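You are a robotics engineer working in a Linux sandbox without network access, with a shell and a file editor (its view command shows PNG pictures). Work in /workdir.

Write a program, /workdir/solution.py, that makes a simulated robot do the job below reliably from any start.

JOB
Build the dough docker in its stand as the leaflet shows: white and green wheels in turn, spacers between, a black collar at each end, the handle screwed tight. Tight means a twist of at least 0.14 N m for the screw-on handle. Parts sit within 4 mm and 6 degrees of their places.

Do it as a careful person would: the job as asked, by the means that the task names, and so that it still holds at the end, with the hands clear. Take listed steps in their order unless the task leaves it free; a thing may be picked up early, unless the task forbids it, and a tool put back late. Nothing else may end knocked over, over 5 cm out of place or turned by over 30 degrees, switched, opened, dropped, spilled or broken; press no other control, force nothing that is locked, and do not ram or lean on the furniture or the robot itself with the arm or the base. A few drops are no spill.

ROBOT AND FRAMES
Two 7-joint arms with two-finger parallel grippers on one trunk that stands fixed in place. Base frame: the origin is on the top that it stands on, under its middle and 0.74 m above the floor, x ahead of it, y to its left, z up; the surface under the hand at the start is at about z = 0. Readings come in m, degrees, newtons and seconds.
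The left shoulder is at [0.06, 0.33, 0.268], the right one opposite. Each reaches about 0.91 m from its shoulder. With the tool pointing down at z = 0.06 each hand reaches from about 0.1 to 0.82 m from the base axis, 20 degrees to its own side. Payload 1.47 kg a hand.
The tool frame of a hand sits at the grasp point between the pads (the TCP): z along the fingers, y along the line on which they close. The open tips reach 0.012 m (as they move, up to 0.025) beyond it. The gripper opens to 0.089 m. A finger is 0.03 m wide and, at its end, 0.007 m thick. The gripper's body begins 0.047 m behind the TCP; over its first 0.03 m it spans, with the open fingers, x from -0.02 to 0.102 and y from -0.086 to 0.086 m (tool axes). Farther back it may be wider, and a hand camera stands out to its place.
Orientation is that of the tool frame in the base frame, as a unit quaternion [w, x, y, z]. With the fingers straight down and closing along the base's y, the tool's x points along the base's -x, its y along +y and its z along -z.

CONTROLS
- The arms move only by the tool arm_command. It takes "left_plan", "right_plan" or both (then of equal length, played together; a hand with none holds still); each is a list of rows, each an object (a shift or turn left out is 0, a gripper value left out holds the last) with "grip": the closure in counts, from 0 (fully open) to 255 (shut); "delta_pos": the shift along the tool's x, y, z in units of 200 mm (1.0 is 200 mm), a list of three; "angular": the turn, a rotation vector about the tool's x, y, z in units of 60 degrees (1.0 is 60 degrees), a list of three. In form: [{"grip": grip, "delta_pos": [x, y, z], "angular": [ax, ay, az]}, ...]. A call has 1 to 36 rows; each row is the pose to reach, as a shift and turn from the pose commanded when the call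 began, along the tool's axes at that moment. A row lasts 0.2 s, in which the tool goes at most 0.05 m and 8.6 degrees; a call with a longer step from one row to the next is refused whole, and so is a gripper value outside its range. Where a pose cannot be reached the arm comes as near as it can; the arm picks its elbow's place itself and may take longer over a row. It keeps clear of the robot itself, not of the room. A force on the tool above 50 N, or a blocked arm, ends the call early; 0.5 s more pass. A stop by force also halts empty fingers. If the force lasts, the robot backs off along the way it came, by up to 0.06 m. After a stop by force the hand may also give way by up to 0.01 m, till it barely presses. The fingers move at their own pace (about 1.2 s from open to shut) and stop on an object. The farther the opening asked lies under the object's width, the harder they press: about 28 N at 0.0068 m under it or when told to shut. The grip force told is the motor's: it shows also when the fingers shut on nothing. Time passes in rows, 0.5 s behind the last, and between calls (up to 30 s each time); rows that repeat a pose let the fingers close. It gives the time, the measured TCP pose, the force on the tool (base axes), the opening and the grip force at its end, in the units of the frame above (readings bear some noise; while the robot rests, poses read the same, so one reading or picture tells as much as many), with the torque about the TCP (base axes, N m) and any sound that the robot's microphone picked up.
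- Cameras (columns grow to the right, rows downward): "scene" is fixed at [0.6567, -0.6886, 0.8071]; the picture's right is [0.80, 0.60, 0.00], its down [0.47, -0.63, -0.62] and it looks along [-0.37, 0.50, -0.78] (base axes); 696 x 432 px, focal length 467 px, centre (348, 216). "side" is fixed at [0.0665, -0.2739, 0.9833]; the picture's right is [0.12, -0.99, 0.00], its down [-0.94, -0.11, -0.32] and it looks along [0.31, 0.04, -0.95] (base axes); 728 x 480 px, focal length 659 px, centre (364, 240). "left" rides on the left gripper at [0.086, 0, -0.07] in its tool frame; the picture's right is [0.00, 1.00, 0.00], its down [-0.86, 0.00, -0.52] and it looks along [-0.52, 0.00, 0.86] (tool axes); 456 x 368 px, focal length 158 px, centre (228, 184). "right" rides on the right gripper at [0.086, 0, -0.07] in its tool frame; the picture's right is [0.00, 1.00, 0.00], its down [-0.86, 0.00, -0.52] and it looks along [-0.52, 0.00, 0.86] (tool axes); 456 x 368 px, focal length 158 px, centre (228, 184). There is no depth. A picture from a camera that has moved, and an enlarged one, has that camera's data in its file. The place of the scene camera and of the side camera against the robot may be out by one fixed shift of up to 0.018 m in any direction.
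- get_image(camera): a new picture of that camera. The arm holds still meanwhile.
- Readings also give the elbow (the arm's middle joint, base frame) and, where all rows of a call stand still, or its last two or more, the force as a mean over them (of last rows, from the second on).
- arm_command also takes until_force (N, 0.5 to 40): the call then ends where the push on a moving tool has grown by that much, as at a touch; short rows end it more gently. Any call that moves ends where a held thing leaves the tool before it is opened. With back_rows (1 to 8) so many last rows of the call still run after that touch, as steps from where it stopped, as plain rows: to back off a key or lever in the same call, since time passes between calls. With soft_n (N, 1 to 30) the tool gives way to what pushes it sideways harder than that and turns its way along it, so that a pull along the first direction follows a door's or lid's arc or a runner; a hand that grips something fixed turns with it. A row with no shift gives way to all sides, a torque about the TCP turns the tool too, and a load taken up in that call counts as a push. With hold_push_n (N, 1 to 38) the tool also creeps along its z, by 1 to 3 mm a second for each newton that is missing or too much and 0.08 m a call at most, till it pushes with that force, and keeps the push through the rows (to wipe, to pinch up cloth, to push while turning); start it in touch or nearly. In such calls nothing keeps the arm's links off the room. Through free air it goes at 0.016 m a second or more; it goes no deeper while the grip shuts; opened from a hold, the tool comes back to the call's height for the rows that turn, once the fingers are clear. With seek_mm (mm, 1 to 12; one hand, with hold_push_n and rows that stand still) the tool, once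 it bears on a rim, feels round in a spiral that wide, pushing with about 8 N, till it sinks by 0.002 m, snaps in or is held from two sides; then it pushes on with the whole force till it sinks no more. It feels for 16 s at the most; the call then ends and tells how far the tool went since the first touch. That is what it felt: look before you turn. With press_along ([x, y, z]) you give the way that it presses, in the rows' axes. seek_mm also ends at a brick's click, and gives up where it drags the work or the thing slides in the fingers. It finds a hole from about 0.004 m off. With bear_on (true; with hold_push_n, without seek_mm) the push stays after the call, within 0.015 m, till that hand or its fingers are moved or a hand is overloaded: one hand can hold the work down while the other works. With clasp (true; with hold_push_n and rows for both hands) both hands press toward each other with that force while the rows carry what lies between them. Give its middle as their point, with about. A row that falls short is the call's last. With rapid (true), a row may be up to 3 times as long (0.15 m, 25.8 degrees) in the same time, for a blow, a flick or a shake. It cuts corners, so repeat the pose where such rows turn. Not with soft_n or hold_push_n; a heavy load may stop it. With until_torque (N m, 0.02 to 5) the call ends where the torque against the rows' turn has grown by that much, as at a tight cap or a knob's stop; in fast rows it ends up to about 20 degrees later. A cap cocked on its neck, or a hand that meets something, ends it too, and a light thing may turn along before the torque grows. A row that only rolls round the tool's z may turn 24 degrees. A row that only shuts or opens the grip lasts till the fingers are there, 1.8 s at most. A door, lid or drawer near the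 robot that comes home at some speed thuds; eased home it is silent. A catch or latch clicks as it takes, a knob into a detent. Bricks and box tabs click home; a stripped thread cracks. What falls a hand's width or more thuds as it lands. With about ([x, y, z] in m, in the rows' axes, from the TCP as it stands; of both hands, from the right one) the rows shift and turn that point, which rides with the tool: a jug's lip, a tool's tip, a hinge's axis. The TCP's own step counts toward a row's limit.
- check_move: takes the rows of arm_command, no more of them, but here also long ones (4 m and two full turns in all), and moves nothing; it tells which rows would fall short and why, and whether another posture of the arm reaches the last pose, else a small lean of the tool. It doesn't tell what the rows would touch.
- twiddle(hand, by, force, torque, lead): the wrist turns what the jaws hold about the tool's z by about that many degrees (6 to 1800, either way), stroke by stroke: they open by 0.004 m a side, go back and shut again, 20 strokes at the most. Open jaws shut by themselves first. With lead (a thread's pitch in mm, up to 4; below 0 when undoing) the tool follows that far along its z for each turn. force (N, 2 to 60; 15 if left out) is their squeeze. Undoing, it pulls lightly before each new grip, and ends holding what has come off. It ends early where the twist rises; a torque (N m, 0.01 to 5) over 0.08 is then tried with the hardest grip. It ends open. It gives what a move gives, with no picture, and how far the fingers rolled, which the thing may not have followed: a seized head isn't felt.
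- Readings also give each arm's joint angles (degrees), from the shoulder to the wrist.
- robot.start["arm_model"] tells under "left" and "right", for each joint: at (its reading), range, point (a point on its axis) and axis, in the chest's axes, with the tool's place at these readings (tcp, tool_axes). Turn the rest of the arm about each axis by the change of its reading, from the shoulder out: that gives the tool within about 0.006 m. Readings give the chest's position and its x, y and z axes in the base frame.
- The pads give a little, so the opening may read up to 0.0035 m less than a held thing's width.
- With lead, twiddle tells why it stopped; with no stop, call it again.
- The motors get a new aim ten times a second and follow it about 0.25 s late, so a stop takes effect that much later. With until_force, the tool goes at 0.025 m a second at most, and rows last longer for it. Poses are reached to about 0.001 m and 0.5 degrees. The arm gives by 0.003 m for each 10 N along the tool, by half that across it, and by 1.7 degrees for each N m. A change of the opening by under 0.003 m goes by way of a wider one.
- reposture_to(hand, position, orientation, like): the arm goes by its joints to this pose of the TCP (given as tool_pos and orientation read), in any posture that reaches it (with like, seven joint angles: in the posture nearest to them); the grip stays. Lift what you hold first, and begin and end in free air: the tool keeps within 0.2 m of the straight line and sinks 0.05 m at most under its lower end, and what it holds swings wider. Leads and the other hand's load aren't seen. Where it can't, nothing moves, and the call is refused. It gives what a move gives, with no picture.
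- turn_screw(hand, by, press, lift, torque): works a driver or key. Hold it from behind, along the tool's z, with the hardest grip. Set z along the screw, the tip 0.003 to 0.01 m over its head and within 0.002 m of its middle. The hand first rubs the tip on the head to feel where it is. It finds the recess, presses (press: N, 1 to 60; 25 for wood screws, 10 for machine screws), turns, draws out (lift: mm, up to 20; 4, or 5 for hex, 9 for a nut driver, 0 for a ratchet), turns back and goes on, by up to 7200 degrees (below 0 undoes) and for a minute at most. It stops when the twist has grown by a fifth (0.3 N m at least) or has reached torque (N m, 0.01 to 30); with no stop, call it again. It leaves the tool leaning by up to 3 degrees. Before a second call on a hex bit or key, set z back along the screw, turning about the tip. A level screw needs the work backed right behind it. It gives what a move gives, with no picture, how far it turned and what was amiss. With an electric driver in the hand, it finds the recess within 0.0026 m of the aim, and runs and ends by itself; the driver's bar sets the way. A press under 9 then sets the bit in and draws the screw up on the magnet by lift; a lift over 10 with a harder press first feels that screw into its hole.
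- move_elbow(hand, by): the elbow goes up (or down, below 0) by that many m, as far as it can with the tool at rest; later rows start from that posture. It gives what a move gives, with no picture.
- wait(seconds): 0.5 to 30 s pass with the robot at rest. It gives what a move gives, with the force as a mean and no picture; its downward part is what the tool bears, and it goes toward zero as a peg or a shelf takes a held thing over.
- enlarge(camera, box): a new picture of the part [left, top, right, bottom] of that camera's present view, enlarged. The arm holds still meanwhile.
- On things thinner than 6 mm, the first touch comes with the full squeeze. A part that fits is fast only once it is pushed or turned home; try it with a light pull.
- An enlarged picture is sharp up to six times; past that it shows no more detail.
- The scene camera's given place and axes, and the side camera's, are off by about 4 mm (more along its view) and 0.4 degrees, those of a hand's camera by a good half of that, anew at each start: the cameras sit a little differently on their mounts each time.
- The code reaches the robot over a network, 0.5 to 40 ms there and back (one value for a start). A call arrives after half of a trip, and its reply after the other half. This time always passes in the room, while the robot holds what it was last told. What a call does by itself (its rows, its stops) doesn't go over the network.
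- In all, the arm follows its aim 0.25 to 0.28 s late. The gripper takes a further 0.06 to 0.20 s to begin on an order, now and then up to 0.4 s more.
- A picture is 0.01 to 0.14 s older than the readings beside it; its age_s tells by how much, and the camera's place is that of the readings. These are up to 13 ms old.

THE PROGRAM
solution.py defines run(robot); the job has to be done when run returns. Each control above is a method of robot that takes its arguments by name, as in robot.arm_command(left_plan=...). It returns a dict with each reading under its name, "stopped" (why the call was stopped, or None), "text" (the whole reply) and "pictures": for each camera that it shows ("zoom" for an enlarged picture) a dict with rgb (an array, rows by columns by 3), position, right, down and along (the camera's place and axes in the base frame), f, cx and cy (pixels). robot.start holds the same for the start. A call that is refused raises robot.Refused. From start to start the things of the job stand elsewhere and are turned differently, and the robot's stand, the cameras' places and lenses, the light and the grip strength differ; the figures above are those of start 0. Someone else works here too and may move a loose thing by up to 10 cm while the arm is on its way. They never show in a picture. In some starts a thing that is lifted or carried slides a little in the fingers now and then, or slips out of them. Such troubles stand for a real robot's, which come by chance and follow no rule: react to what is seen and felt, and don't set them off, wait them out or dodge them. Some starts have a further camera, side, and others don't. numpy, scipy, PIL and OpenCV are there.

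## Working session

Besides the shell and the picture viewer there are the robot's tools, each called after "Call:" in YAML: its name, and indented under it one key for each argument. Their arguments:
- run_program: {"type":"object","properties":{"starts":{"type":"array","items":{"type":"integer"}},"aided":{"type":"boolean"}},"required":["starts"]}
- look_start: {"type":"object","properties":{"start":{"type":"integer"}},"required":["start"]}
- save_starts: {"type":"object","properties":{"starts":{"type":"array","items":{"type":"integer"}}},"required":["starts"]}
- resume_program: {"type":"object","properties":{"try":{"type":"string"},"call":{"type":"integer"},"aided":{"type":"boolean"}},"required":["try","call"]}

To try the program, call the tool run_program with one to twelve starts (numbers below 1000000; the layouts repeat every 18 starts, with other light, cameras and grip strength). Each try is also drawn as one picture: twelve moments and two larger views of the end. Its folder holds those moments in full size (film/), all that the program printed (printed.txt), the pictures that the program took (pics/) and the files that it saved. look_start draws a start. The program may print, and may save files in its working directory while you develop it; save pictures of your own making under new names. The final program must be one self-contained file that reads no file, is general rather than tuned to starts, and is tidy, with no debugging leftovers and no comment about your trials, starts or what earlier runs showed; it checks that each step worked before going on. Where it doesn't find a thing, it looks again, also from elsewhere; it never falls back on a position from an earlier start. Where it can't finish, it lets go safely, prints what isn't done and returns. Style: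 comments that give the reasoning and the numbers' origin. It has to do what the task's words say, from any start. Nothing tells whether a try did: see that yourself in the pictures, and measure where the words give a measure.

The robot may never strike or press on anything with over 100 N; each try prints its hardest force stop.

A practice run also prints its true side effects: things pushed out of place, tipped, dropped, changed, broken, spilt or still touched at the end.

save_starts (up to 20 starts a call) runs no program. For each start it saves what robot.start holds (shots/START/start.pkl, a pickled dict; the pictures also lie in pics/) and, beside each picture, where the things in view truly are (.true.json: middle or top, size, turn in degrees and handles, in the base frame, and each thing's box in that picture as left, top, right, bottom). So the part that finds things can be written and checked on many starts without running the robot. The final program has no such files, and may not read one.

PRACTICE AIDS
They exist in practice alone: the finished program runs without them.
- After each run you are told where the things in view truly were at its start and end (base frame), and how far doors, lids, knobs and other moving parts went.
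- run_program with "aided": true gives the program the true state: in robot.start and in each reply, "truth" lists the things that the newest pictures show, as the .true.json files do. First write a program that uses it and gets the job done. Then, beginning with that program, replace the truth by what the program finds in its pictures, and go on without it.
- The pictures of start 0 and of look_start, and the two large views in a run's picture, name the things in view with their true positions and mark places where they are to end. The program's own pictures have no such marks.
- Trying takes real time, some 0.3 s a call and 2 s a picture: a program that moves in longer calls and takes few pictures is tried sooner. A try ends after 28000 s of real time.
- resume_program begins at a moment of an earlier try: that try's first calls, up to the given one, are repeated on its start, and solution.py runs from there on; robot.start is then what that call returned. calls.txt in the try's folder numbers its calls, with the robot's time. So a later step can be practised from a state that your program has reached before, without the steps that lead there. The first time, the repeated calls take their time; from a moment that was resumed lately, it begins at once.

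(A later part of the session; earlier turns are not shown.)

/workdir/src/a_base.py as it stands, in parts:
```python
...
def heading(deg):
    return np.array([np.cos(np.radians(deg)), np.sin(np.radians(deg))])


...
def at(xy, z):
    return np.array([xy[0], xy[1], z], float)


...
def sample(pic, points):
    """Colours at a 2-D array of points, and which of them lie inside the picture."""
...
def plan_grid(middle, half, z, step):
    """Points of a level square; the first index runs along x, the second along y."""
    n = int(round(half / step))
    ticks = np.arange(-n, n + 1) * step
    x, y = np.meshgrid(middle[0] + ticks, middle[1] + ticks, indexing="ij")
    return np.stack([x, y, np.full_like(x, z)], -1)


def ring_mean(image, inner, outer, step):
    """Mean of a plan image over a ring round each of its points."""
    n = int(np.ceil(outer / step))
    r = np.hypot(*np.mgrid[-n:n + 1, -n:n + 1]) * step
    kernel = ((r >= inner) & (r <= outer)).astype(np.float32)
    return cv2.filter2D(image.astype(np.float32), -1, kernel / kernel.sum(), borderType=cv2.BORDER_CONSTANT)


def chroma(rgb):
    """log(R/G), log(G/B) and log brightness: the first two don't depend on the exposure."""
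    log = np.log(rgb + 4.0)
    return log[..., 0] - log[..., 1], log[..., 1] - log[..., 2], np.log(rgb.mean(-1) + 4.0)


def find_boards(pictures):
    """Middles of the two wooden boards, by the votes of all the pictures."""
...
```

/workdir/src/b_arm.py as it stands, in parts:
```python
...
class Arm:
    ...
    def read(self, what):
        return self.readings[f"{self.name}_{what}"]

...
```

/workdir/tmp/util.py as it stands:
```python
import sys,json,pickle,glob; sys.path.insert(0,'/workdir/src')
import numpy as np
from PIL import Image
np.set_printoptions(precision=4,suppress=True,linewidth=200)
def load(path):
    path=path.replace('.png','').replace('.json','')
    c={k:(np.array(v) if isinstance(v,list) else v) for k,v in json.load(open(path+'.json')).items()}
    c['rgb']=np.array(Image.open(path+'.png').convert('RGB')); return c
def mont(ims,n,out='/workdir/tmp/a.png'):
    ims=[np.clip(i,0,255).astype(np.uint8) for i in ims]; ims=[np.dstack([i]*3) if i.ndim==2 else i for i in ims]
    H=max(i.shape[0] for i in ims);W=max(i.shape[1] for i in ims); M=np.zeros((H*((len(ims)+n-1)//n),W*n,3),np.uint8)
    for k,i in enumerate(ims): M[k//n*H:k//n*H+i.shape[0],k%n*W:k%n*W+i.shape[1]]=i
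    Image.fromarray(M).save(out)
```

View /workdir/tmp/a.png

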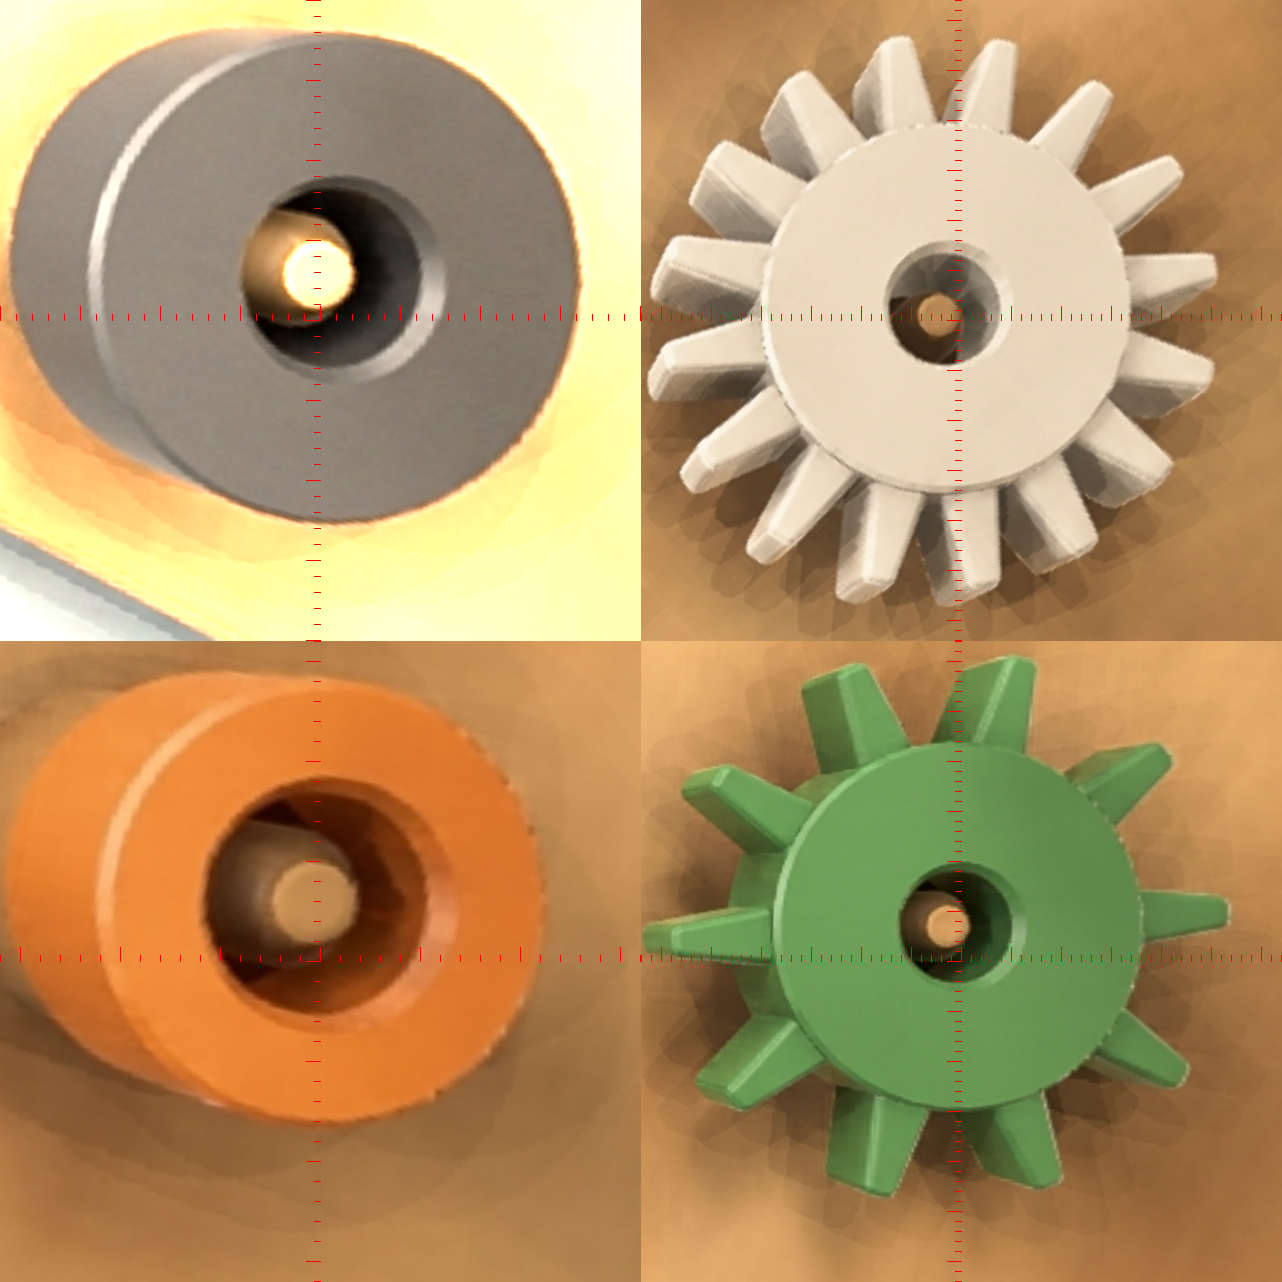

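```bash
cd /workdir/src; cat > c_find.py <<'E'


# ---------------------------------------------------------------- finding things in plan views

# Sizes measured in enlarged pictures: outer radius, radius of the solid disc, thickness, pins.
RINGS = {"collar": (0.015, 0.015, 0.010, 0), "spacer": (0.011, 0.011, 0.009, 0),
         "white": (0.0275, 0.018, 0.010, 16), "green": (0.0275, 0.018, 0.010, 10)}
BORE, CHAMFER = 0.0055, 0.0008
BOARD_Z, PEG_Z = 0.012, 0.020            # a board's top; where a part rests on its peg
HANDLE_LENGTH, HANDLE_HALF, FERRULE = 0.075, 0.012, 0.012
WOOD = (0.34, 0.43)                      # the boards' chroma above that of the table


def colour_cast(pic):
    """A camera's cast, from the boards' wood, as the chroma that the table has in it."""
    red, yellow, _ = chroma(pic["rgb"].astype(float))
    wood = (yellow > 0.27) & (red > 0.1) & (red < 0.45)
    if wood.sum() < 200:
        return np.zeros(2)
    return np.array([np.median(red[wood]), np.median(yellow[wood])]) - WOOD


def ramp(x, low, high):
    return np.clip((x - low) / (high - low), 0, 1)


def daylight(pic):
    """The table's log brightness in a picture; each picture has an exposure of its own."""
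    red, yellow, light = chroma(pic["rgb"][::4, ::4].astype(float))
    red, yellow = red - pic["cast"][0], yellow - pic["cast"][1]
    wood = np.hypot(red - WOOD[0], yellow - WOOD[1]) < 0.08
    table = (np.hypot(red, yellow) < 0.06) & (light > 4.2)
    levels = np.r_[light[wood] + 0.19, light[table]]
    return np.median(levels) if len(levels) > 30 else 5.0


def likeness(pic, rgb, kind):
    """From 0 to 1: how much colours look like a material. The bounds lie halfway to the look-alikes."""
    red, yellow, light = chroma(rgb)
    red, yellow = red - pic["cast"][0], yellow - pic["cast"][1]
    light = light - pic.setdefault("daylight", daylight(pic))
    if kind == "green":
        return ramp(yellow - red, 0.3, 0.55) * ramp(-red, -0.15, 0.05)
    if kind == "spacer":
        return ramp(red, 0.42, 0.50)
    if kind == "handle":
        return ramp(red - 0.35 * yellow, 0.225, 0.275)
    if kind == "collar":
        return ramp(-light, 0.3, 0.5) * ramp(-np.abs(yellow), -0.3, -0.2)
    if kind == "white":
        return ramp(light, -0.1, 0.1) * ramp(-yellow, -0.3, -0.2) * ramp(red + yellow, 0.08, 0.16)
    return ramp(-np.hypot(red, yellow), -0.14, -0.08) * ramp(light, -0.6, -0.4)      # the table


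def peaks(score, grid, least, apart, most=8):
    score, found = score.copy(), []
    while len(found) < most and score.max() > least:
        i = np.unravel_index(score.argmax(), score.shape)
        found.append((grid[i], float(score[i])))
        score[np.linalg.norm(grid - grid[i], axis=-1) < apart] = 0
    return found


def spot_rings(pic, kind, middle, half, z):
    """Rings of a kind that lie flat, as (middle of the top face if that is at z, score)."""
    outer, disc, _, pins = RINGS[kind]
    step = 0.001
    grid = plan_grid(middle, half + 0.045, z, step)
    rgb, seen = sample(pic, grid)
    like = likeness(pic, rgb, kind) * seen
    body = ring_mean(like, BORE + 0.0015, disc - 0.001, step)
    around = ring_mean(like + ~seen, outer + 0.003, outer + 0.009, step)
    score = body - 1.3 * around
    if pins:
        score -= 0.5 * ring_mean(like, 0, BORE - 0.002, step) + ramp(-ring_mean(like, 0.02, 0.025, step), -0.2, 0)
    score[np.abs(grid - at(middle, z)).max(-1) > half] = 0
    return peaks(score, grid, 0.4, 1.6 * outer)


def spot_handles(pic, middle, half, foot_z):
    """Upright handles, as (middle of the top face, score): the wood's colour fills every level of one."""
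    step, levels = 0.001, []
    for height in np.linspace(FERRULE, HANDLE_LENGTH, 5):
        grid = plan_grid(middle, half + 0.03, foot_z + height, step)
        rgb, seen = sample(pic, grid)
        like = likeness(pic, rgb, "handle") * seen
        levels.append(ring_mean(like, 0, HANDLE_HALF, step))
    around = ring_mean(like + ~seen, 0.019, 0.026, step)
    score = 0.5 * (np.min(levels, 0) + np.mean(levels, 0)) - around
    score[np.abs(grid - at(middle, grid[0, 0, 2])).max(-1) > half] = 0
    return peaks(score, grid, 0.4, 0.05)


def spot_stand(pic, middle, half):
    """The stand's dark plate, 0.087 m square with a bright bolt 0.05 m out toward each corner: (middle, yaw)."""
    step = 0.001
    grid = plan_grid(middle, half + 0.08, 0.006, step)
    rgb, seen = sample(pic, grid)
    dark = likeness(pic, rgb, "collar") * seen
    score = ring_mean(dark, 0.02, 0.042, step) - 1.5 * ring_mean(dark + ~seen, 0.064, 0.075, step)
    light = chroma(rgb)[2]
    bolts = np.clip(ring_mean(light, 0, 0.0025, step) - ring_mean(light, 0.005, 0.008, step), 0, 0.4)
    best = (0.12, None)
    for point, _ in peaks(score, grid, 0.4, 0.06, 3):
        i, j = np.round((point - grid[0, 0])[:2] / step).astype(int)
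        if min(i, j, len(grid) - 1 - i, len(grid) - 1 - j) < 64:
            continue
        for yaw in np.arange(0, 90, 1.0):
            corners = [np.round(50.3 * heading(yaw + 45 + 90 * k)).astype(int) for k in range(4)]
            windows = [bolts[i + a - 12:i + a + 13, j + b - 12:j + b + 13] for a, b in corners]
            three = np.sort(windows, 0)[1:].mean(0)          # the axle may hide one bolt
            if three.max() > best[0]:
                shift = np.array(np.unravel_index(three.argmax(), three.shape)) - 12
                best = (three.max(), (point[:2] + shift * step, yaw))
    return best[1]


def spot_leaflet(pic, stand, yaw):
    """The leaflet's foot, which runs square to the stand: (direction to it from the stand, distance)."""
    best = (0.4, None)
    for back in map(heading, yaw + 90 * np.arange(4)):
        depths, along = np.arange(0.1, 0.4, 0.002), np.arange(-0.14, 0.14, 0.004)
        xy = stand + depths[:, None, None] * back + along[None, :, None] * np.array([-back[1], back[0]])
        rgb, seen = sample(pic, np.dstack([xy, np.full(xy.shape[:2], 0.003)]))
        paper = (likeness(pic, rgb, "white") * seen).mean(1)
        for i in range(8, len(depths) - 12):
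            rise = paper[i:i + 12].mean() - paper[i - 8:i].mean()
            if rise > best[0]:
                best = (rise, (back, depths[i]))
    return best[1]
E
cat > ../tmp/t4.py <<'E'
from util import *
exec(open('/workdir/src/a_base.py').read()+open('/workdir/src/c_find.py').read())
import time
L=pickle.load(open('layouts.pkl','rb')); N={'collar':'end collar','spacer':'spacer','white':'fine pin wheel','green':'coarse pin wheel','handle':'screw-on handle'}
ims=[]
for s in range(8):
    S=pickle.load(open(f'../runs/008_start{s}/survey.pkl','rb')); cast=colour_cast(S['over'])
    for p in S.values(): p['cast']=cast
    B=find_boards(pickle.load(open(f'../shots/{s}/start.pkl','rb'))['pictures'].values()); mid=np.mean(B,0)
    st=spot_stand(S['over'],mid,0.15); print(s,'stand',st,spot_stand(S['stand'],mid,0.12),spot_leaflet(S['over'],*st))
    t0=time.time()
    for k,m,half in(('board0',B[0],.17),('board1',B[1],.17),('over',mid,.36)):
        o=[]
        for kind in N:
            F=spot_handles(S[k],m,half,.02) if kind=='handle' else spot_rings(S[k],kind,m,half,.03)
            T=np.array([t['centre'][:2] for t in L[s] if t['name']==N[kind]])
            e=[np.linalg.norm(T-p[:2],axis=1).min()*1000 for p,_ in F]
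            o.append(kind[0]+':'+' '.join('%.2f/%s'%(sc,'%.0f'%x if x<12 else 'FALSE') for (p,sc),x in zip(F,e)))
        print('   ',' | '.join(o))
    k='board0' if s in(0,1,2,3,4,5,6,7) else 'board1'
    ims+=[likeness(S[k],S[k]['rgb'].astype(float),'handle')*255]
mont(ims,4)
E
cd ../tmp; python3 t4.py
```

```text
0 stand (array([ 0.3425, -0.225 ]), np.float64(42.0)) (array([ 0.3405, -0.228 ]), np.float64(43.0)) (array([0.7431, 0.6691]), np.float64(0.2140000000000001))
    c:0.95/3 | s:1.00/4 0.98/6 0.98/6 0.48/FALSE | w: | g:1.00/4 1.00/2 0.99/4 | h:0.88/5 0.49/FALSE 0.47/FALSE
    c:1.00/3 | s:1.00/6 1.00/7 0.98/7 0.60/FALSE | w:1.00/4 1.00/4 1.00/4 0.99/4 | g: | h:0.41/FALSE
    c:1.00/3 0.99/7 0.48/FALSE 0.46/FALSE | s:0.98/8 0.98/8 0.98/8 0.96/9 0.96/7 0.94/7 0.58/FALSE 0.57/FALSE | w:1.00/3 1.00/3 1.00/3 0.99/3 | g:0.99/5 0.97/5 0.94/5 | h:0.78/5 0.71/FALSE 0.57/FALSE
1 stand (array([ 0.338 , -0.2215]), np.float64(42.0)) (array([ 0.34  , -0.2225]), np.float64(42.0)) (array([0.7431, 0.6691]), np.float64(0.22200000000000011))
    c:0.95/5 | s:1.00/7 0.99/8 0.99/9 | w: | g:1.00/4 0.99/5 0.96/4 | h:0.90/5 0.53/FALSE 0.43/FALSE
    c:1.00/4 | s:1.00/6 1.00/7 0.99/8 0.53/FALSE | w:1.00/4 1.00/4 1.00/4 0.99/4 | g: | h:
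    c:1.00/5 0.97/9 0.48/FALSE 0.46/FALSE | s:0.99/8 0.99/11 0.99/8 0.98/FALSE 0.96/7 0.95/FALSE 0.45/FALSE | w:1.00/4 1.00/5 0.99/4 0.99/5 | g:0.95/6 0.94/7 0.93/7 | h:0.73/5 0.62/FALSE 0.45/FALSE
2 stand (array([0.3405, 0.1565]), np.float64(42.0)) (array([0.3395, 0.1565]), np.float64(43.0)) (array([ 0.6691, -0.7431]), np.float64(0.2200000000000001))
    c:0.75/3 | s:0.99/5 0.99/4 0.98/7 0.58/FALSE 0.44/FALSE | w: | g:1.00/4 1.00/3 1.00/3 | h:0.99/4
    c:1.00/2 | s:1.00/3 0.99/4 0.98/4 | w:1.00/1 1.00/2 1.00/1 1.00/1 | g: | h:
    c:0.99/4 0.74/2 0.51/FALSE 0.42/FALSE | s:1.00/5 0.99/6 0.98/6 0.97/7 0.94/5 0.92/6 0.58/FALSE 0.52/FALSE | w:1.00/3 0.98/4 0.98/3 0.95/3 | g:0.97/2 0.95/2 0.94/2 | h:0.73/3 0.59/FALSE 0.53/FALSE
3 stand (array([0.337 , 0.1575]), np.float64(43.0)) (array([0.336 , 0.1585]), np.float64(43.0)) (array([ 0.682 , -0.7314]), np.float64(0.2180000000000001))
    c:0.85/3 | s:0.99/2 0.99/2 0.98/3 0.64/FALSE 0.43/FALSE | w: | g:1.00/3 0.99/1 0.98/2 | h:0.97/2
    c:0.98/2 | s:1.00/0 1.00/2 0.99/3 | w:1.00/3 1.00/4 1.00/3 0.99/2 | g: | h:0.43/FALSE
    c:1.00/2 0.68/5 0.41/FALSE | s:0.99/4 0.99/5 0.98/4 0.96/5 0.95/4 0.93/7 0.55/FALSE 0.43/FALSE | w:1.00/3 0.98/3 0.98/2 0.96/4 | g:0.96/3 0.93/3 0.87/2 | h:0.76/4 0.55/FALSE
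4 stand (array([ 0.229 , -0.0525]), np.float64(0.0)) (array([ 0.229 , -0.0525]), np.float64(0.0)) (array([1., 0.]), np.float64(0.23600000000000013))
    c:0.99/4 0.47/FALSE | s:1.00/7 1.00/6 0.99/5 | w: | g:1.00/4 1.00/2 0.99/3 | h:0.92/3
    c:0.86/4 | s:1.00/5 1.00/6 1.00/4 | w:1.00/1 1.00/1 1.00/1 1.00/1 | g: | h:0.48/FALSE
    c:0.99/5 0.99/3 0.57/FALSE 0.54/FALSE | s:0.99/8 0.99/6 0.96/8 0.94/6 0.93/8 0.90/9 0.52/FALSE 0.48/FALSE | w:1.00/2 1.00/1 1.00/2 0.99/2 | g:0.95/4 0.93/3 0.92/2 | h:0.77/1 0.67/FALSE 0.44/FALSE
5 stand (array([ 0.3395, -0.224 ]), np.float64(42.0)) (array([ 0.3395, -0.224 ]), np.float64(43.0)) (array([-0.7431, -0.6691]), np.float64(0.3760000000000002))
    c:0.97/3 | s:1.00/4 0.99/4 0.96/4 | w: | g:1.00/2 0.99/1 0.99/2 | h:0.89/4 0.49/FALSE 0.41/FALSE
    c:1.00/3 | s:1.00/3 0.99/4 0.98/4 | w:1.00/2 1.00/1 1.00/2 1.00/2 | g: | h:
    c:0.95/2 0.86/3 0.50/FALSE | s:0.99/5 0.98/4 0.98/6 0.96/7 0.94/3 0.90/6 0.47/FALSE | w:1.00/3 0.99/4 0.99/2 0.95/3 | g:0.96/1 0.95/2 0.94/1 | h:0.75/2 0.51/FALSE
6 stand (array([ 0.3385, -0.23  ]), np.float64(43.0)) (array([ 0.3405, -0.232 ]), np.float64(43.0)) (array([0.7314, 0.682 ]), np.float64(0.23600000000000013))
    c:1.00/6 | s:1.00/4 0.98/4 0.96/5 0.51/FALSE | w: | g:1.00/3 1.00/4 1.00/5 | h:0.98/5 0.41/FALSE
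    c:1.00/2 | s:1.00/4 0.99/4 0.97/4 | w:1.00/3 1.00/5 1.00/4 1.00/5 | g: | h:
    c:0.95/1 0.59/7 | s:0.99/5 0.98/5 0.97/4 0.96/4 0.94/5 0.91/4 0.59/FALSE 0.57/FALSE | w:1.00/3 1.00/3 1.00/3 1.00/2 | g:0.98/8 0.97/5 0.95/6 | h:0.74/9 0.59/FALSE 0.41/FALSE
7 stand (array([ 0.3385, -0.2235]), np.float64(42.0)) (array([ 0.3405, -0.2235]), np.float64(42.0)) (array([-0.7431, -0.6691]), np.float64(0.3740000000000002))
    c:0.96/4 | s:1.00/6 0.98/7 0.97/7 0.57/FALSE | w: | g:1.00/4 1.00/3 1.00/4 | h:0.90/6 0.52/FALSE 0.45/FALSE
    c:0.99/4 | s:1.00/5 1.00/5 0.99/6 0.55/FALSE | w:1.00/3 1.00/3 1.00/4 1.00/2 | g: | h:0.41/FALSE
    c:0.90/4 0.80/5 0.50/FALSE | s:1.00/5 0.99/6 0.98/8 0.97/7 0.95/8 0.93/9 0.47/FALSE 0.41/FALSE | w:1.00/4 1.00/5 0.99/4 0.99/3 | g:0.99/4 0.99/4 0.97/3 | h:0.79/3 0.62/FALSE
```

View /workdir/tmp/a.png

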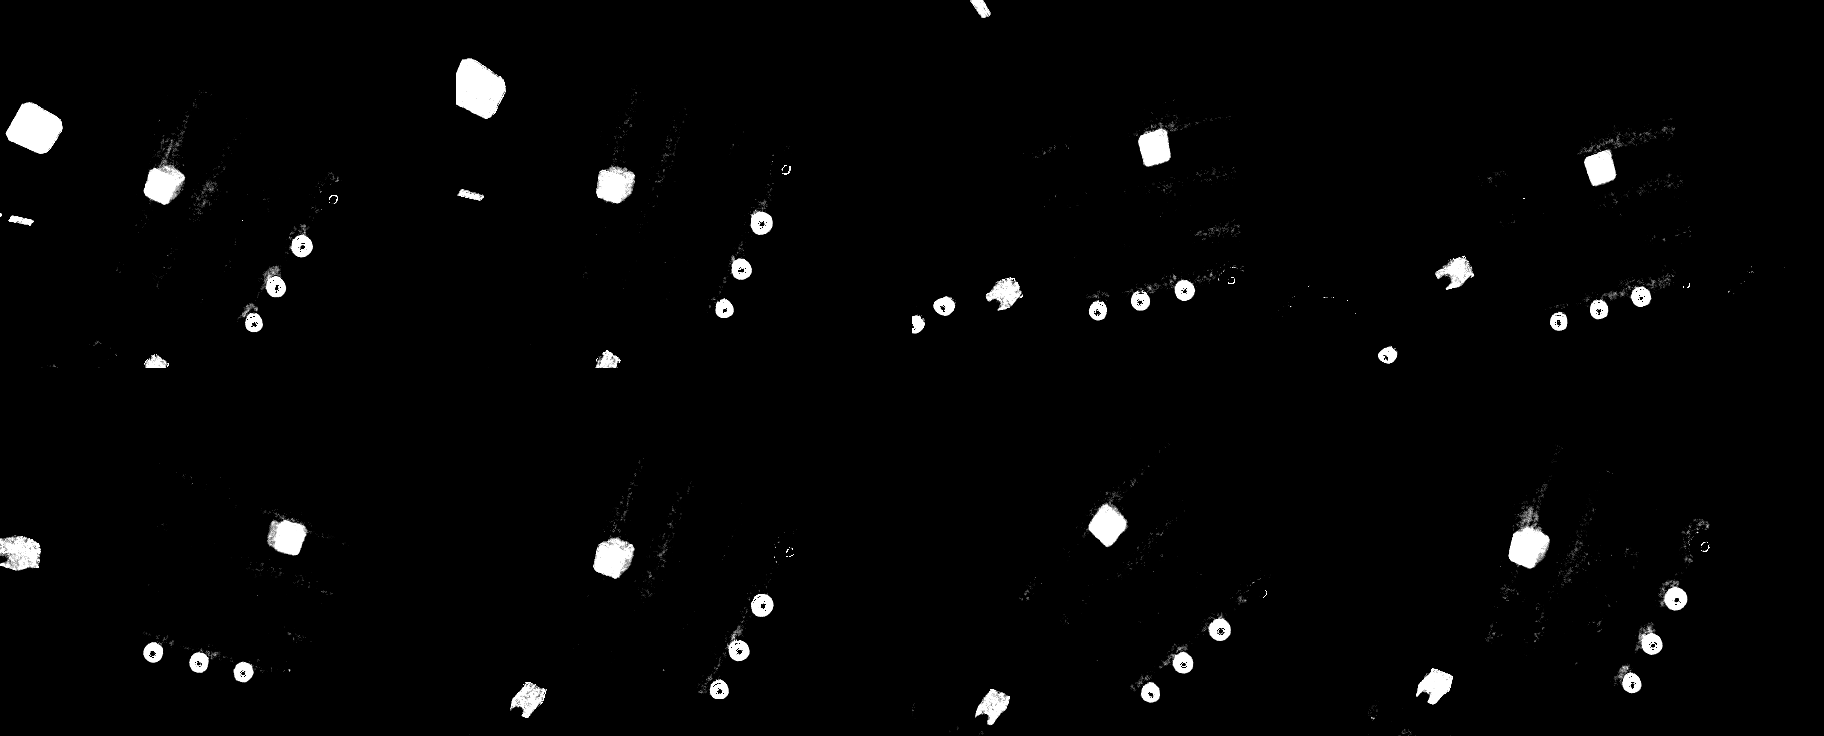

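```bash
cd /workdir && ls -la . src tmp runs | head -120 && cat src/a_base.py
```

```text
.:
total 44
drwxr-xr-x  8 agent agent  4096 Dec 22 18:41 .
drwxr-xr-x 22 root  root   4096 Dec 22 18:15 ..
drwxr-xr-x  2 agent agent  4096 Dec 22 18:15 pics
drwxr-xr-x 17 agent agent  4096 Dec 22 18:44 runs
drwxr-xr-x 20 agent agent  4096 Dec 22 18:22 shots
-rw-r--r--  1 agent agent 10679 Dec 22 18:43 solution.py
drwxr-xr-x  2 agent agent  4096 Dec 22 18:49 src
drwxr-xr-x  3 agent agent  4096 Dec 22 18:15 start0
drwxr-xr-x  2 agent agent  4096 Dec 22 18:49 tmp

runs:
total 68
drwxr-xr-x 17 agent agent 4096 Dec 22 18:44 .
drwxr-xr-x  8 agent agent 4096 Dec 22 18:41 ..
drwxr-xr-x  4 agent agent 4096 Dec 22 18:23 002_start0
drwxr-xr-x  4 agent agent 4096 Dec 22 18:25 003_start7
drwxr-xr-x  4 agent agent 4096 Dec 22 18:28 004_start0
drwxr-xr-x  4 agent agent 4096 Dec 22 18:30 005_start0
drwxr-xr-x  4 agent agent 4096 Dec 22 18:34 006_start0
drwxr-xr-x  4 agent agent 4096 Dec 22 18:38 007_start0
drwxr-xr-x  4 agent agent 4096 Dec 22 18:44 008_start0
drwxr-xr-x  4 agent agent 4096 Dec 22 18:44 008_start1
drwxr-xr-x  4 agent agent 4096 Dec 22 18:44 008_start2
drwxr-xr-x  4 agent agent 4096 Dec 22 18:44 008_start3
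drwxr-xr-x  4 agent agent 4096 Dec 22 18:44 008_start4
drwxr-xr-x  4 agent agent 4096 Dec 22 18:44 008_start5
drwxr-xr-x  4 agent agent 4096 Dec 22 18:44 008_start6
drwxr-xr-x  4 agent agent 4096 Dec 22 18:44 008_start7
drwxr-xr-x  4 agent agent 4096 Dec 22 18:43 008_start8

src:
total 32
drwxr-xr-x 2 agent agent 4096 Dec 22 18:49 .
drwxr-xr-x 8 agent agent 4096 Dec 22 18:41 ..
-rw-r--r-- 1 agent agent 3584 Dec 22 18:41 a_base.py
-rw-r--r-- 1 agent agent 5592 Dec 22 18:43 b_arm.py
-rw-r--r-- 1 agent agent 6194 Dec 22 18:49 c_find.py
-rw-r--r-- 1 agent agent 1503 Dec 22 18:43 x_collect.py

tmp:
total 11708
drwxr-xr-x 2 agent agent    4096 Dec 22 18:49 .
drwxr-xr-x 8 agent agent    4096 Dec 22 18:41 ..
-rw-r--r-- 1 agent agent   89158 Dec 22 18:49 a.png
-rw-r--r-- 1 agent agent    1591 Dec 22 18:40 col.py
-rw-r--r-- 1 agent agent    1213 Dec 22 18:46 col2.py
-rw-r--r-- 1 agent agent     682 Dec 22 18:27 geo.py
-rw-r--r-- 1 agent agent   44701 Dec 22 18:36 layouts.pkl
-rw-r--r-- 1 agent agent    3074 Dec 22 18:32 lib0.py
-rw-r--r-- 1 agent agent 2958222 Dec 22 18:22 m_scene0.png
-rw-r--r-- 1 agent agent 2952878 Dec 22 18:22 m_scene1.png
-rw-r--r-- 1 agent agent 2882469 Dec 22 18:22 m_side0.png
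-rw-r--r-- 1 agent agent 2986928 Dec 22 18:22 m_side1.png
-rw-r--r-- 1 agent agent     399 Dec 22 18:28 mont.py
-rw-r--r-- 1 agent agent     925 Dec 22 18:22 montage.py
-rw-r--r-- 1 agent agent     666 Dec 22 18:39 ortho.py
-rw-r--r-- 1 agent agent     667 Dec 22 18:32 t1.py
-rw-r--r-- 1 agent agent     585 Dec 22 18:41 t2.py
-rw-r--r-- 1 agent agent     625 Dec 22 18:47 t3.py
-rw-r--r-- 1 agent agent    1327 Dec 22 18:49 t4.py
-rw-r--r-- 1 agent agent     367 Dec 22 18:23 tr.py
-rw-r--r-- 1 agent agent     632 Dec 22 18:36 tr2.py
-rw-r--r-- 1 agent agent     799 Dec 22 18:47 util.py
import cv2
import numpy as np
from scipy.optimize import least_squares
from scipy.spatial.transform import Rotation

SHOULDER = {"left": np.array([0.06, 0.33]), "right": np.array([0.06, -0.33])}
OTHER = {"left": "right", "right": "left"}
UP = np.array([0.0, 0.0, 1.0])


def unit(v):
    return np.asarray(v, float) / np.linalg.norm(v)


def heading(deg):
    return np.array([np.cos(np.radians(deg)), np.sin(np.radians(deg))])


def bearing(v):
    return float(np.degrees(np.arctan2(v[1], v[0])))


def wrap(deg, period=360.0):
    return (deg + period / 2) % period - period / 2


def at(xy, z):
    return np.array([xy[0], xy[1], z], float)


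def tool_axes(yaw, lean=0.0):
    """Fingers down, turned by yaw about the vertical; lean tips the wrist toward the camera's side."""
    return (Rotation.from_euler("z", yaw, degrees=True)
            * Rotation.from_euler("y", 180 - lean, degrees=True)).as_matrix()


def project(pic, points):
    """Pixels (array indices) of points in the base frame."""
    q = np.asarray(points, float) - pic["position"]
    depth = np.maximum(q @ pic["along"], 1e-3)
    return np.stack([pic["cx"] - 0.5 + pic["f"] * (q @ pic["right"]) / depth,
                     pic["cy"] - 0.5 + pic["f"] * (q @ pic["down"]) / depth], -1)


def sight(pic, uv):
    """Unit direction from the camera through a pixel."""
    return unit(pic["along"] + pic["right"] * (uv[0] + 0.5 - pic["cx"]) / pic["f"]
                + pic["down"] * (uv[1] + 0.5 - pic["cy"]) / pic["f"])


def sample(pic, points):
    """Colours at a 2-D array of points, and which of them lie inside the picture."""
    uv = project(pic, points).astype(np.float32)
    rows, cols = pic["rgb"].shape[:2]
    seen = (uv[..., 0] >= 0) & (uv[..., 0] <= cols - 1) & (uv[..., 1] >= 0) & (uv[..., 1] <= rows - 1)
    rgb = cv2.remap(pic["rgb"].astype(np.float32), uv[..., 0], uv[..., 1], cv2.INTER_LINEAR,
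                    borderMode=cv2.BORDER_REPLICATE)
    return rgb, seen


def plan_grid(middle, half, z, step):
    """Points of a level square; the first index runs along x, the second along y."""
    n = int(round(half / step))
    ticks = np.arange(-n, n + 1) * step
    x, y = np.meshgrid(middle[0] + ticks, middle[1] + ticks, indexing="ij")
    return np.stack([x, y, np.full_like(x, z)], -1)


def ring_mean(image, inner, outer, step):
    """Mean of a plan image over a ring round each of its points."""
    n = int(np.ceil(outer / step))
    r = np.hypot(*np.mgrid[-n:n + 1, -n:n + 1]) * step
    kernel = ((r >= inner) & (r <= outer)).astype(np.float32)
    return cv2.filter2D(image.astype(np.float32), -1, kernel / kernel.sum(), borderType=cv2.BORDER_CONSTANT)


def chroma(rgb):
    """log(R/G), log(G/B) and log brightness: the first two don't depend on the exposure."""
    log = np.log(rgb + 4.0)
    return log[..., 0] - log[..., 1], log[..., 1] - log[..., 2], np.log(rgb.mean(-1) + 4.0)


def find_boards(pictures):
    """Middles of the two wooden boards, by the votes of all the pictures."""
    step = 0.005
    grid = plan_grid((0.4, 0.0), 0.8, 0.012, step)
    votes = np.zeros(grid.shape[:2], np.float32)
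    for pic in pictures:
        rgb, seen = sample(pic, grid)
        red, yellow, _ = chroma(rgb)
        votes += seen & (yellow > 0.27) & (red < 0.45)
    cover = ring_mean(np.minimum(votes, 2), 0, 0.11, step)
    boards = []
    for _ in range(2):
        i = np.unravel_index(cover.argmax(), cover.shape)
        if cover[i] > 0.2:
            boards.append(grid[i][:2])
        cover[np.linalg.norm(grid - grid[i], axis=-1) < 0.23] = 0
    return boards
```

```bash
cd /workdir && cat src/b_arm.py src/c_find.py
```

```text
class Blocked(Exception):
    """A move ended short of its goal."""


class Arm:
    """One arm with its hand camera. A pose is (TCP, yaw, lean), as in tool_axes."""

    def __init__(self, robot, name, readings):
        self.robot, self.name, self.readings = robot, name, readings
        self.shoulder = SHOULDER[name]
        self.aim_pos, self.aim_axes = self.pos, self.axes
        self.reply = {}

    def read(self, what):
        return self.readings[f"{self.name}_{what}"]

    @property
    def pos(self):
        return np.array(self.read("tool_pos"))

    @property
    def axes(self):
        w, x, y, z = self.read("orientation")
        return Rotation.from_quat([x, y, z, w]).as_matrix()

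    @property
    def pose(self):
        axes = self.aim_axes
        yaw = bearing(axes[:, 1]) - 90
        return self.aim_pos, yaw, float(np.degrees(np.arcsin(axes[:2, 2] @ heading(yaw))))

    def azimuth(self, point):
        return bearing(point[:2] - self.shoulder)

    def radius(self, point):
        return float(np.linalg.norm(point[:2] - self.shoulder))

    def roll(self, point, yaw):
        """The wrist's roll from 0 to 360; its stop is at both ends, where the camera faces the shoulder."""
        return (yaw - self.azimuth(point)) % 360

    def route(self, start, goal, turn_by=1.0):
        """Poses along an arc round the shoulder, rolling the way that keeps off the wrist's stop."""
        def polar(pose):
            point, yaw, lean = pose
            return np.array([self.azimuth(point), self.radius(point), point[2], self.roll(point, yaw), lean])
        a, b = polar(start), polar(goal)
        poses = []
        for t in np.linspace(0, 1, 13)[1:]:
            share = np.array([t, t, t, min(1, t / turn_by), t])
            azimuth, radius, z, roll, lean = a + (b - a) * share
            poses.append((at(self.shoulder + radius * heading(azimuth), z), azimuth + roll, lean))
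        return poses

    def rows(self, frames):
        return [{"delta_pos": (self.aim_axes.T @ (point - self.aim_pos) / 0.2).tolist(),
                 "angular": (Rotation.from_matrix(self.aim_axes.T @ axes).as_rotvec(degrees=True) / 60).tolist()}
                for point, axes in frames]

    def reaches(self, poses):
        rows = self.rows([(point, tool_axes(yaw, lean)) for point, yaw, lean in poses])
        text = self.robot.check_move(**{f"{self.name}_plan": rows})["text"]
        return "fall short" not in text

    def note(self, reply):
        self.readings.update(reply)
        self.reply = reply
        return reply

    def command(self, frames, **options):
        """One call. The rows count from the commanded pose, so that is kept track of."""
        start = self.aim_pos
        reply = self.note(self.robot.arm_command(**{f"{self.name}_plan": self.rows(frames)}, **options))
        point, axes = frames[-1]
        whole = not reply["stopped"] and "out of reach" not in reply["text"]
        if "lies on the row's line" in reply["text"] and np.allclose(axes, self.aim_axes, atol=1e-3):
            way = unit(point - start)
            point = start + way * ((self.pos - start) @ way)
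        elif not whole or "hold_push_n" in options:
            point, axes = self.pos, self.axes
        self.aim_pos, self.aim_axes = point, axes
        return whole

    def follow(self, poses, pace=0.045, **options):
        """Go through the poses in rows of at most pace and 8 degrees (the limits are 0.05 m and 8.6)."""
        keys = [(self.aim_pos, self.aim_axes)] + [(point, tool_axes(yaw, lean)) for point, yaw, lean in poses]
        turns = [Rotation.from_matrix(a[1].T @ b[1]).as_rotvec() for a, b in zip(keys, keys[1:])]
        lengths = [max(np.linalg.norm(b[0] - a[0]) / pace, np.degrees(np.linalg.norm(turn)) / 8, 1e-6)
                   for a, b, turn in zip(keys, keys[1:], turns)]
        marks = np.r_[0, np.cumsum(lengths)]
        frames = []
        for s in np.linspace(0, marks[-1], int(np.ceil(marks[-1])) + 1)[1:]:
            i = min(np.searchsorted(marks, s) - 1, len(lengths) - 1)
            t = (s - marks[i]) / lengths[i]
            frames.append((keys[i][0] + t * (keys[i + 1][0] - keys[i][0]),
                           keys[i][1] @ Rotation.from_rotvec(t * turns[i]).as_matrix()))
        return all(self.command(frames[i:i + 36], **options) for i in range(0, len(frames), 36))

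    def travel(self, goal):
        return self.follow(self.route(self.pose, goal))

    def line(self, point, **options):
        return self.follow([(np.asarray(point, float), *self.pose[1:])], **options)

    def set_opening(self, width):
        counts = int(np.clip(round(255 * (1 - width / 0.0895)), 0, 255))
        self.note(self.robot.arm_command(**{f"{self.name}_plan": [{"grip": counts}]}))

    def look(self, point, half):
        """An enlarged picture of what lies within half of a point."""
        axes = self.axes
        camera = {"position": self.pos + axes @ (0.086, 0, -0.07), "right": axes[:, 1],
                  "down": axes @ (-0.856, 0, -0.517), "along": axes @ (-0.517, 0, 0.856),
                  "f": 158.0, "cx": 228.0, "cy": 184.0}
        return enlarge(self.robot, self.name, camera, (456, 368), point, half)


def enlarge(robot, name, camera, size, point, half):
    ring = [np.asarray(point) + at(half * heading(a), 0) for a in range(0, 360, 30)]
    uv = project(camera, ring)
    low = np.clip(np.floor(uv.min(0)), 0, np.array(size) - 24)
    high = np.clip(np.ceil(uv.max(0)), low + 24, size)
    return robot.enlarge(camera=name, box=[int(v) for v in (*low, *high)])["pictures"]["zoom"]


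# ---------------------------------------------------------------- finding things in plan views

# Sizes measured in enlarged pictures: outer radius, radius of the solid disc, thickness, pins.
RINGS = {"collar": (0.015, 0.015, 0.010, 0), "spacer": (0.011, 0.011, 0.009, 0),
         "white": (0.0275, 0.018, 0.010, 16), "green": (0.0275, 0.018, 0.010, 10)}
BORE, CHAMFER = 0.0055, 0.0008
BOARD_Z, PEG_Z = 0.012, 0.020            # a board's top; where a part rests on its peg
HANDLE_LENGTH, HANDLE_HALF, FERRULE = 0.075, 0.012, 0.012
WOOD = (0.34, 0.43)                      # the boards' chroma above that of the table


def colour_cast(pic):
    """A camera's cast, from the boards' wood, as the chroma that the table has in it."""
    red, yellow, _ = chroma(pic["rgb"].astype(float))
    wood = (yellow > 0.27) & (red > 0.1) & (red < 0.45)
    if wood.sum() < 200:
        return np.zeros(2)
    return np.array([np.median(red[wood]), np.median(yellow[wood])]) - WOOD


def ramp(x, low, high):
    return np.clip((x - low) / (high - low), 0, 1)


def daylight(pic):
    """The table's log brightness in a picture; each picture has an exposure of its own."""
    red, yellow, light = chroma(pic["rgb"][::4, ::4].astype(float))
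    red, yellow = red - pic["cast"][0], yellow - pic["cast"][1]
    wood = np.hypot(red - WOOD[0], yellow - WOOD[1]) < 0.08
    table = (np.hypot(red, yellow) < 0.06) & (light > 4.2)
    levels = np.r_[light[wood] + 0.19, light[table]]
    return np.median(levels) if len(levels) > 30 else 5.0


def likeness(pic, rgb, kind):
    """From 0 to 1: how much colours look like a material. The bounds lie halfway to the look-alikes."""
    red, yellow, light = chroma(rgb)
    red, yellow = red - pic["cast"][0], yellow - pic["cast"][1]
    light = light - pic.setdefault("daylight", daylight(pic))
    if kind == "green":
        return ramp(yellow - red, 0.3, 0.55) * ramp(-red, -0.15, 0.05)
    if kind == "spacer":
        return ramp(red, 0.42, 0.50)
    if kind == "handle":
        return ramp(red - 0.35 * yellow, 0.225, 0.275)
    if kind == "collar":
        return ramp(-light, 0.3, 0.5) * ramp(-np.abs(yellow), -0.3, -0.2)
    if kind == "white":
        return ramp(light, -0.1, 0.1) * ramp(-yellow, -0.3, -0.2) * ramp(red + yellow, 0.08, 0.16)
    return ramp(-np.hypot(red, yellow), -0.14, -0.08) * ramp(light, -0.6, -0.4)      # the table


def peaks(score, grid, least, apart, most=8):
    score, found = score.copy(), []
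    while len(found) < most and score.max() > least:
        i = np.unravel_index(score.argmax(), score.shape)
        found.append((grid[i], float(score[i])))
        score[np.linalg.norm(grid - grid[i], axis=-1) < apart] = 0
    return found


def spot_rings(pic, kind, middle, half, z):
    """Rings of a kind that lie flat, as (middle of the top face if that is at z, score)."""
    outer, disc, _, pins = RINGS[kind]
    step = 0.001
    grid = plan_grid(middle, half + 0.045, z, step)
    rgb, seen = sample(pic, grid)
    like = likeness(pic, rgb, kind) * seen
    body = ring_mean(like, BORE + 0.0015, disc - 0.001, step)
    around = ring_mean(like + ~seen, outer + 0.003, outer + 0.009, step)
    score = body - 1.3 * around
    if pins:
        score -= 0.5 * ring_mean(like, 0, BORE - 0.002, step) + ramp(-ring_mean(like, 0.02, 0.025, step), -0.2, 0)
    score[np.abs(grid - at(middle, z)).max(-1) > half] = 0
    return peaks(score, grid, 0.4, 1.6 * outer)


def spot_handles(pic, middle, half, foot_z):
    """Upright handles, as (middle of the top face, score): the wood's colour fills every level of one."""
    step, levels = 0.001, []
    for height in np.linspace(FERRULE, HANDLE_LENGTH, 5):
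        grid = plan_grid(middle, half + 0.03, foot_z + height, step)
        rgb, seen = sample(pic, grid)
        like = likeness(pic, rgb, "handle") * seen
        levels.append(ring_mean(like, 0, HANDLE_HALF, step))
    around = ring_mean(like + ~seen, 0.019, 0.026, step)
    score = 0.5 * (np.min(levels, 0) + np.mean(levels, 0)) - around
    score[np.abs(grid - at(middle, grid[0, 0, 2])).max(-1) > half] = 0
    return peaks(score, grid, 0.4, 0.05)


def spot_stand(pic, middle, half):
    """The stand's dark plate, 0.087 m square with a bright bolt 0.05 m out toward each corner: (middle, yaw)."""
    step = 0.001
    grid = plan_grid(middle, half + 0.08, 0.006, step)
    rgb, seen = sample(pic, grid)
    dark = likeness(pic, rgb, "collar") * seen
    score = ring_mean(dark, 0.02, 0.042, step) - 1.5 * ring_mean(dark + ~seen, 0.064, 0.075, step)
    light = chroma(rgb)[2]
    bolts = np.clip(ring_mean(light, 0, 0.0025, step) - ring_mean(light, 0.005, 0.008, step), 0, 0.4)
    best = (0.12, None)
    for point, _ in peaks(score, grid, 0.4, 0.06, 3):
        i, j = np.round((point - grid[0, 0])[:2] / step).astype(int)
        if min(i, j, len(grid) - 1 - i, len(grid) - 1 - j) < 64:
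            continue
        for yaw in np.arange(0, 90, 1.0):
            corners = [np.round(50.3 * heading(yaw + 45 + 90 * k)).astype(int) for k in range(4)]
            windows = [bolts[i + a - 12:i + a + 13, j + b - 12:j + b + 13] for a, b in corners]
            three = np.sort(windows, 0)[1:].mean(0)          # the axle may hide one bolt
            if three.max() > best[0]:
                shift = np.array(np.unravel_index(three.argmax(), three.shape)) - 12
                best = (three.max(), (point[:2] + shift * step, yaw))
    return best[1]


def spot_leaflet(pic, stand, yaw):
    """The leaflet's foot, which runs square to the stand: (direction to it from the stand, distance)."""
    best = (0.4, None)
    for back in map(heading, yaw + 90 * np.arange(4)):
        depths, along = np.arange(0.1, 0.4, 0.002), np.arange(-0.14, 0.14, 0.004)
        xy = stand + depths[:, None, None] * back + along[None, :, None] * np.array([-back[1], back[0]])
        rgb, seen = sample(pic, np.dstack([xy, np.full(xy.shape[:2], 0.003)]))
        paper = (likeness(pic, rgb, "white") * seen).mean(1)
        for i in range(8, len(depths) - 12):
            rise = paper[i:i + 12].mean() - paper[i - 8:i].mean()
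            if rise > best[0]:
                best = (rise, (back, depths[i]))
    return best[1]
```

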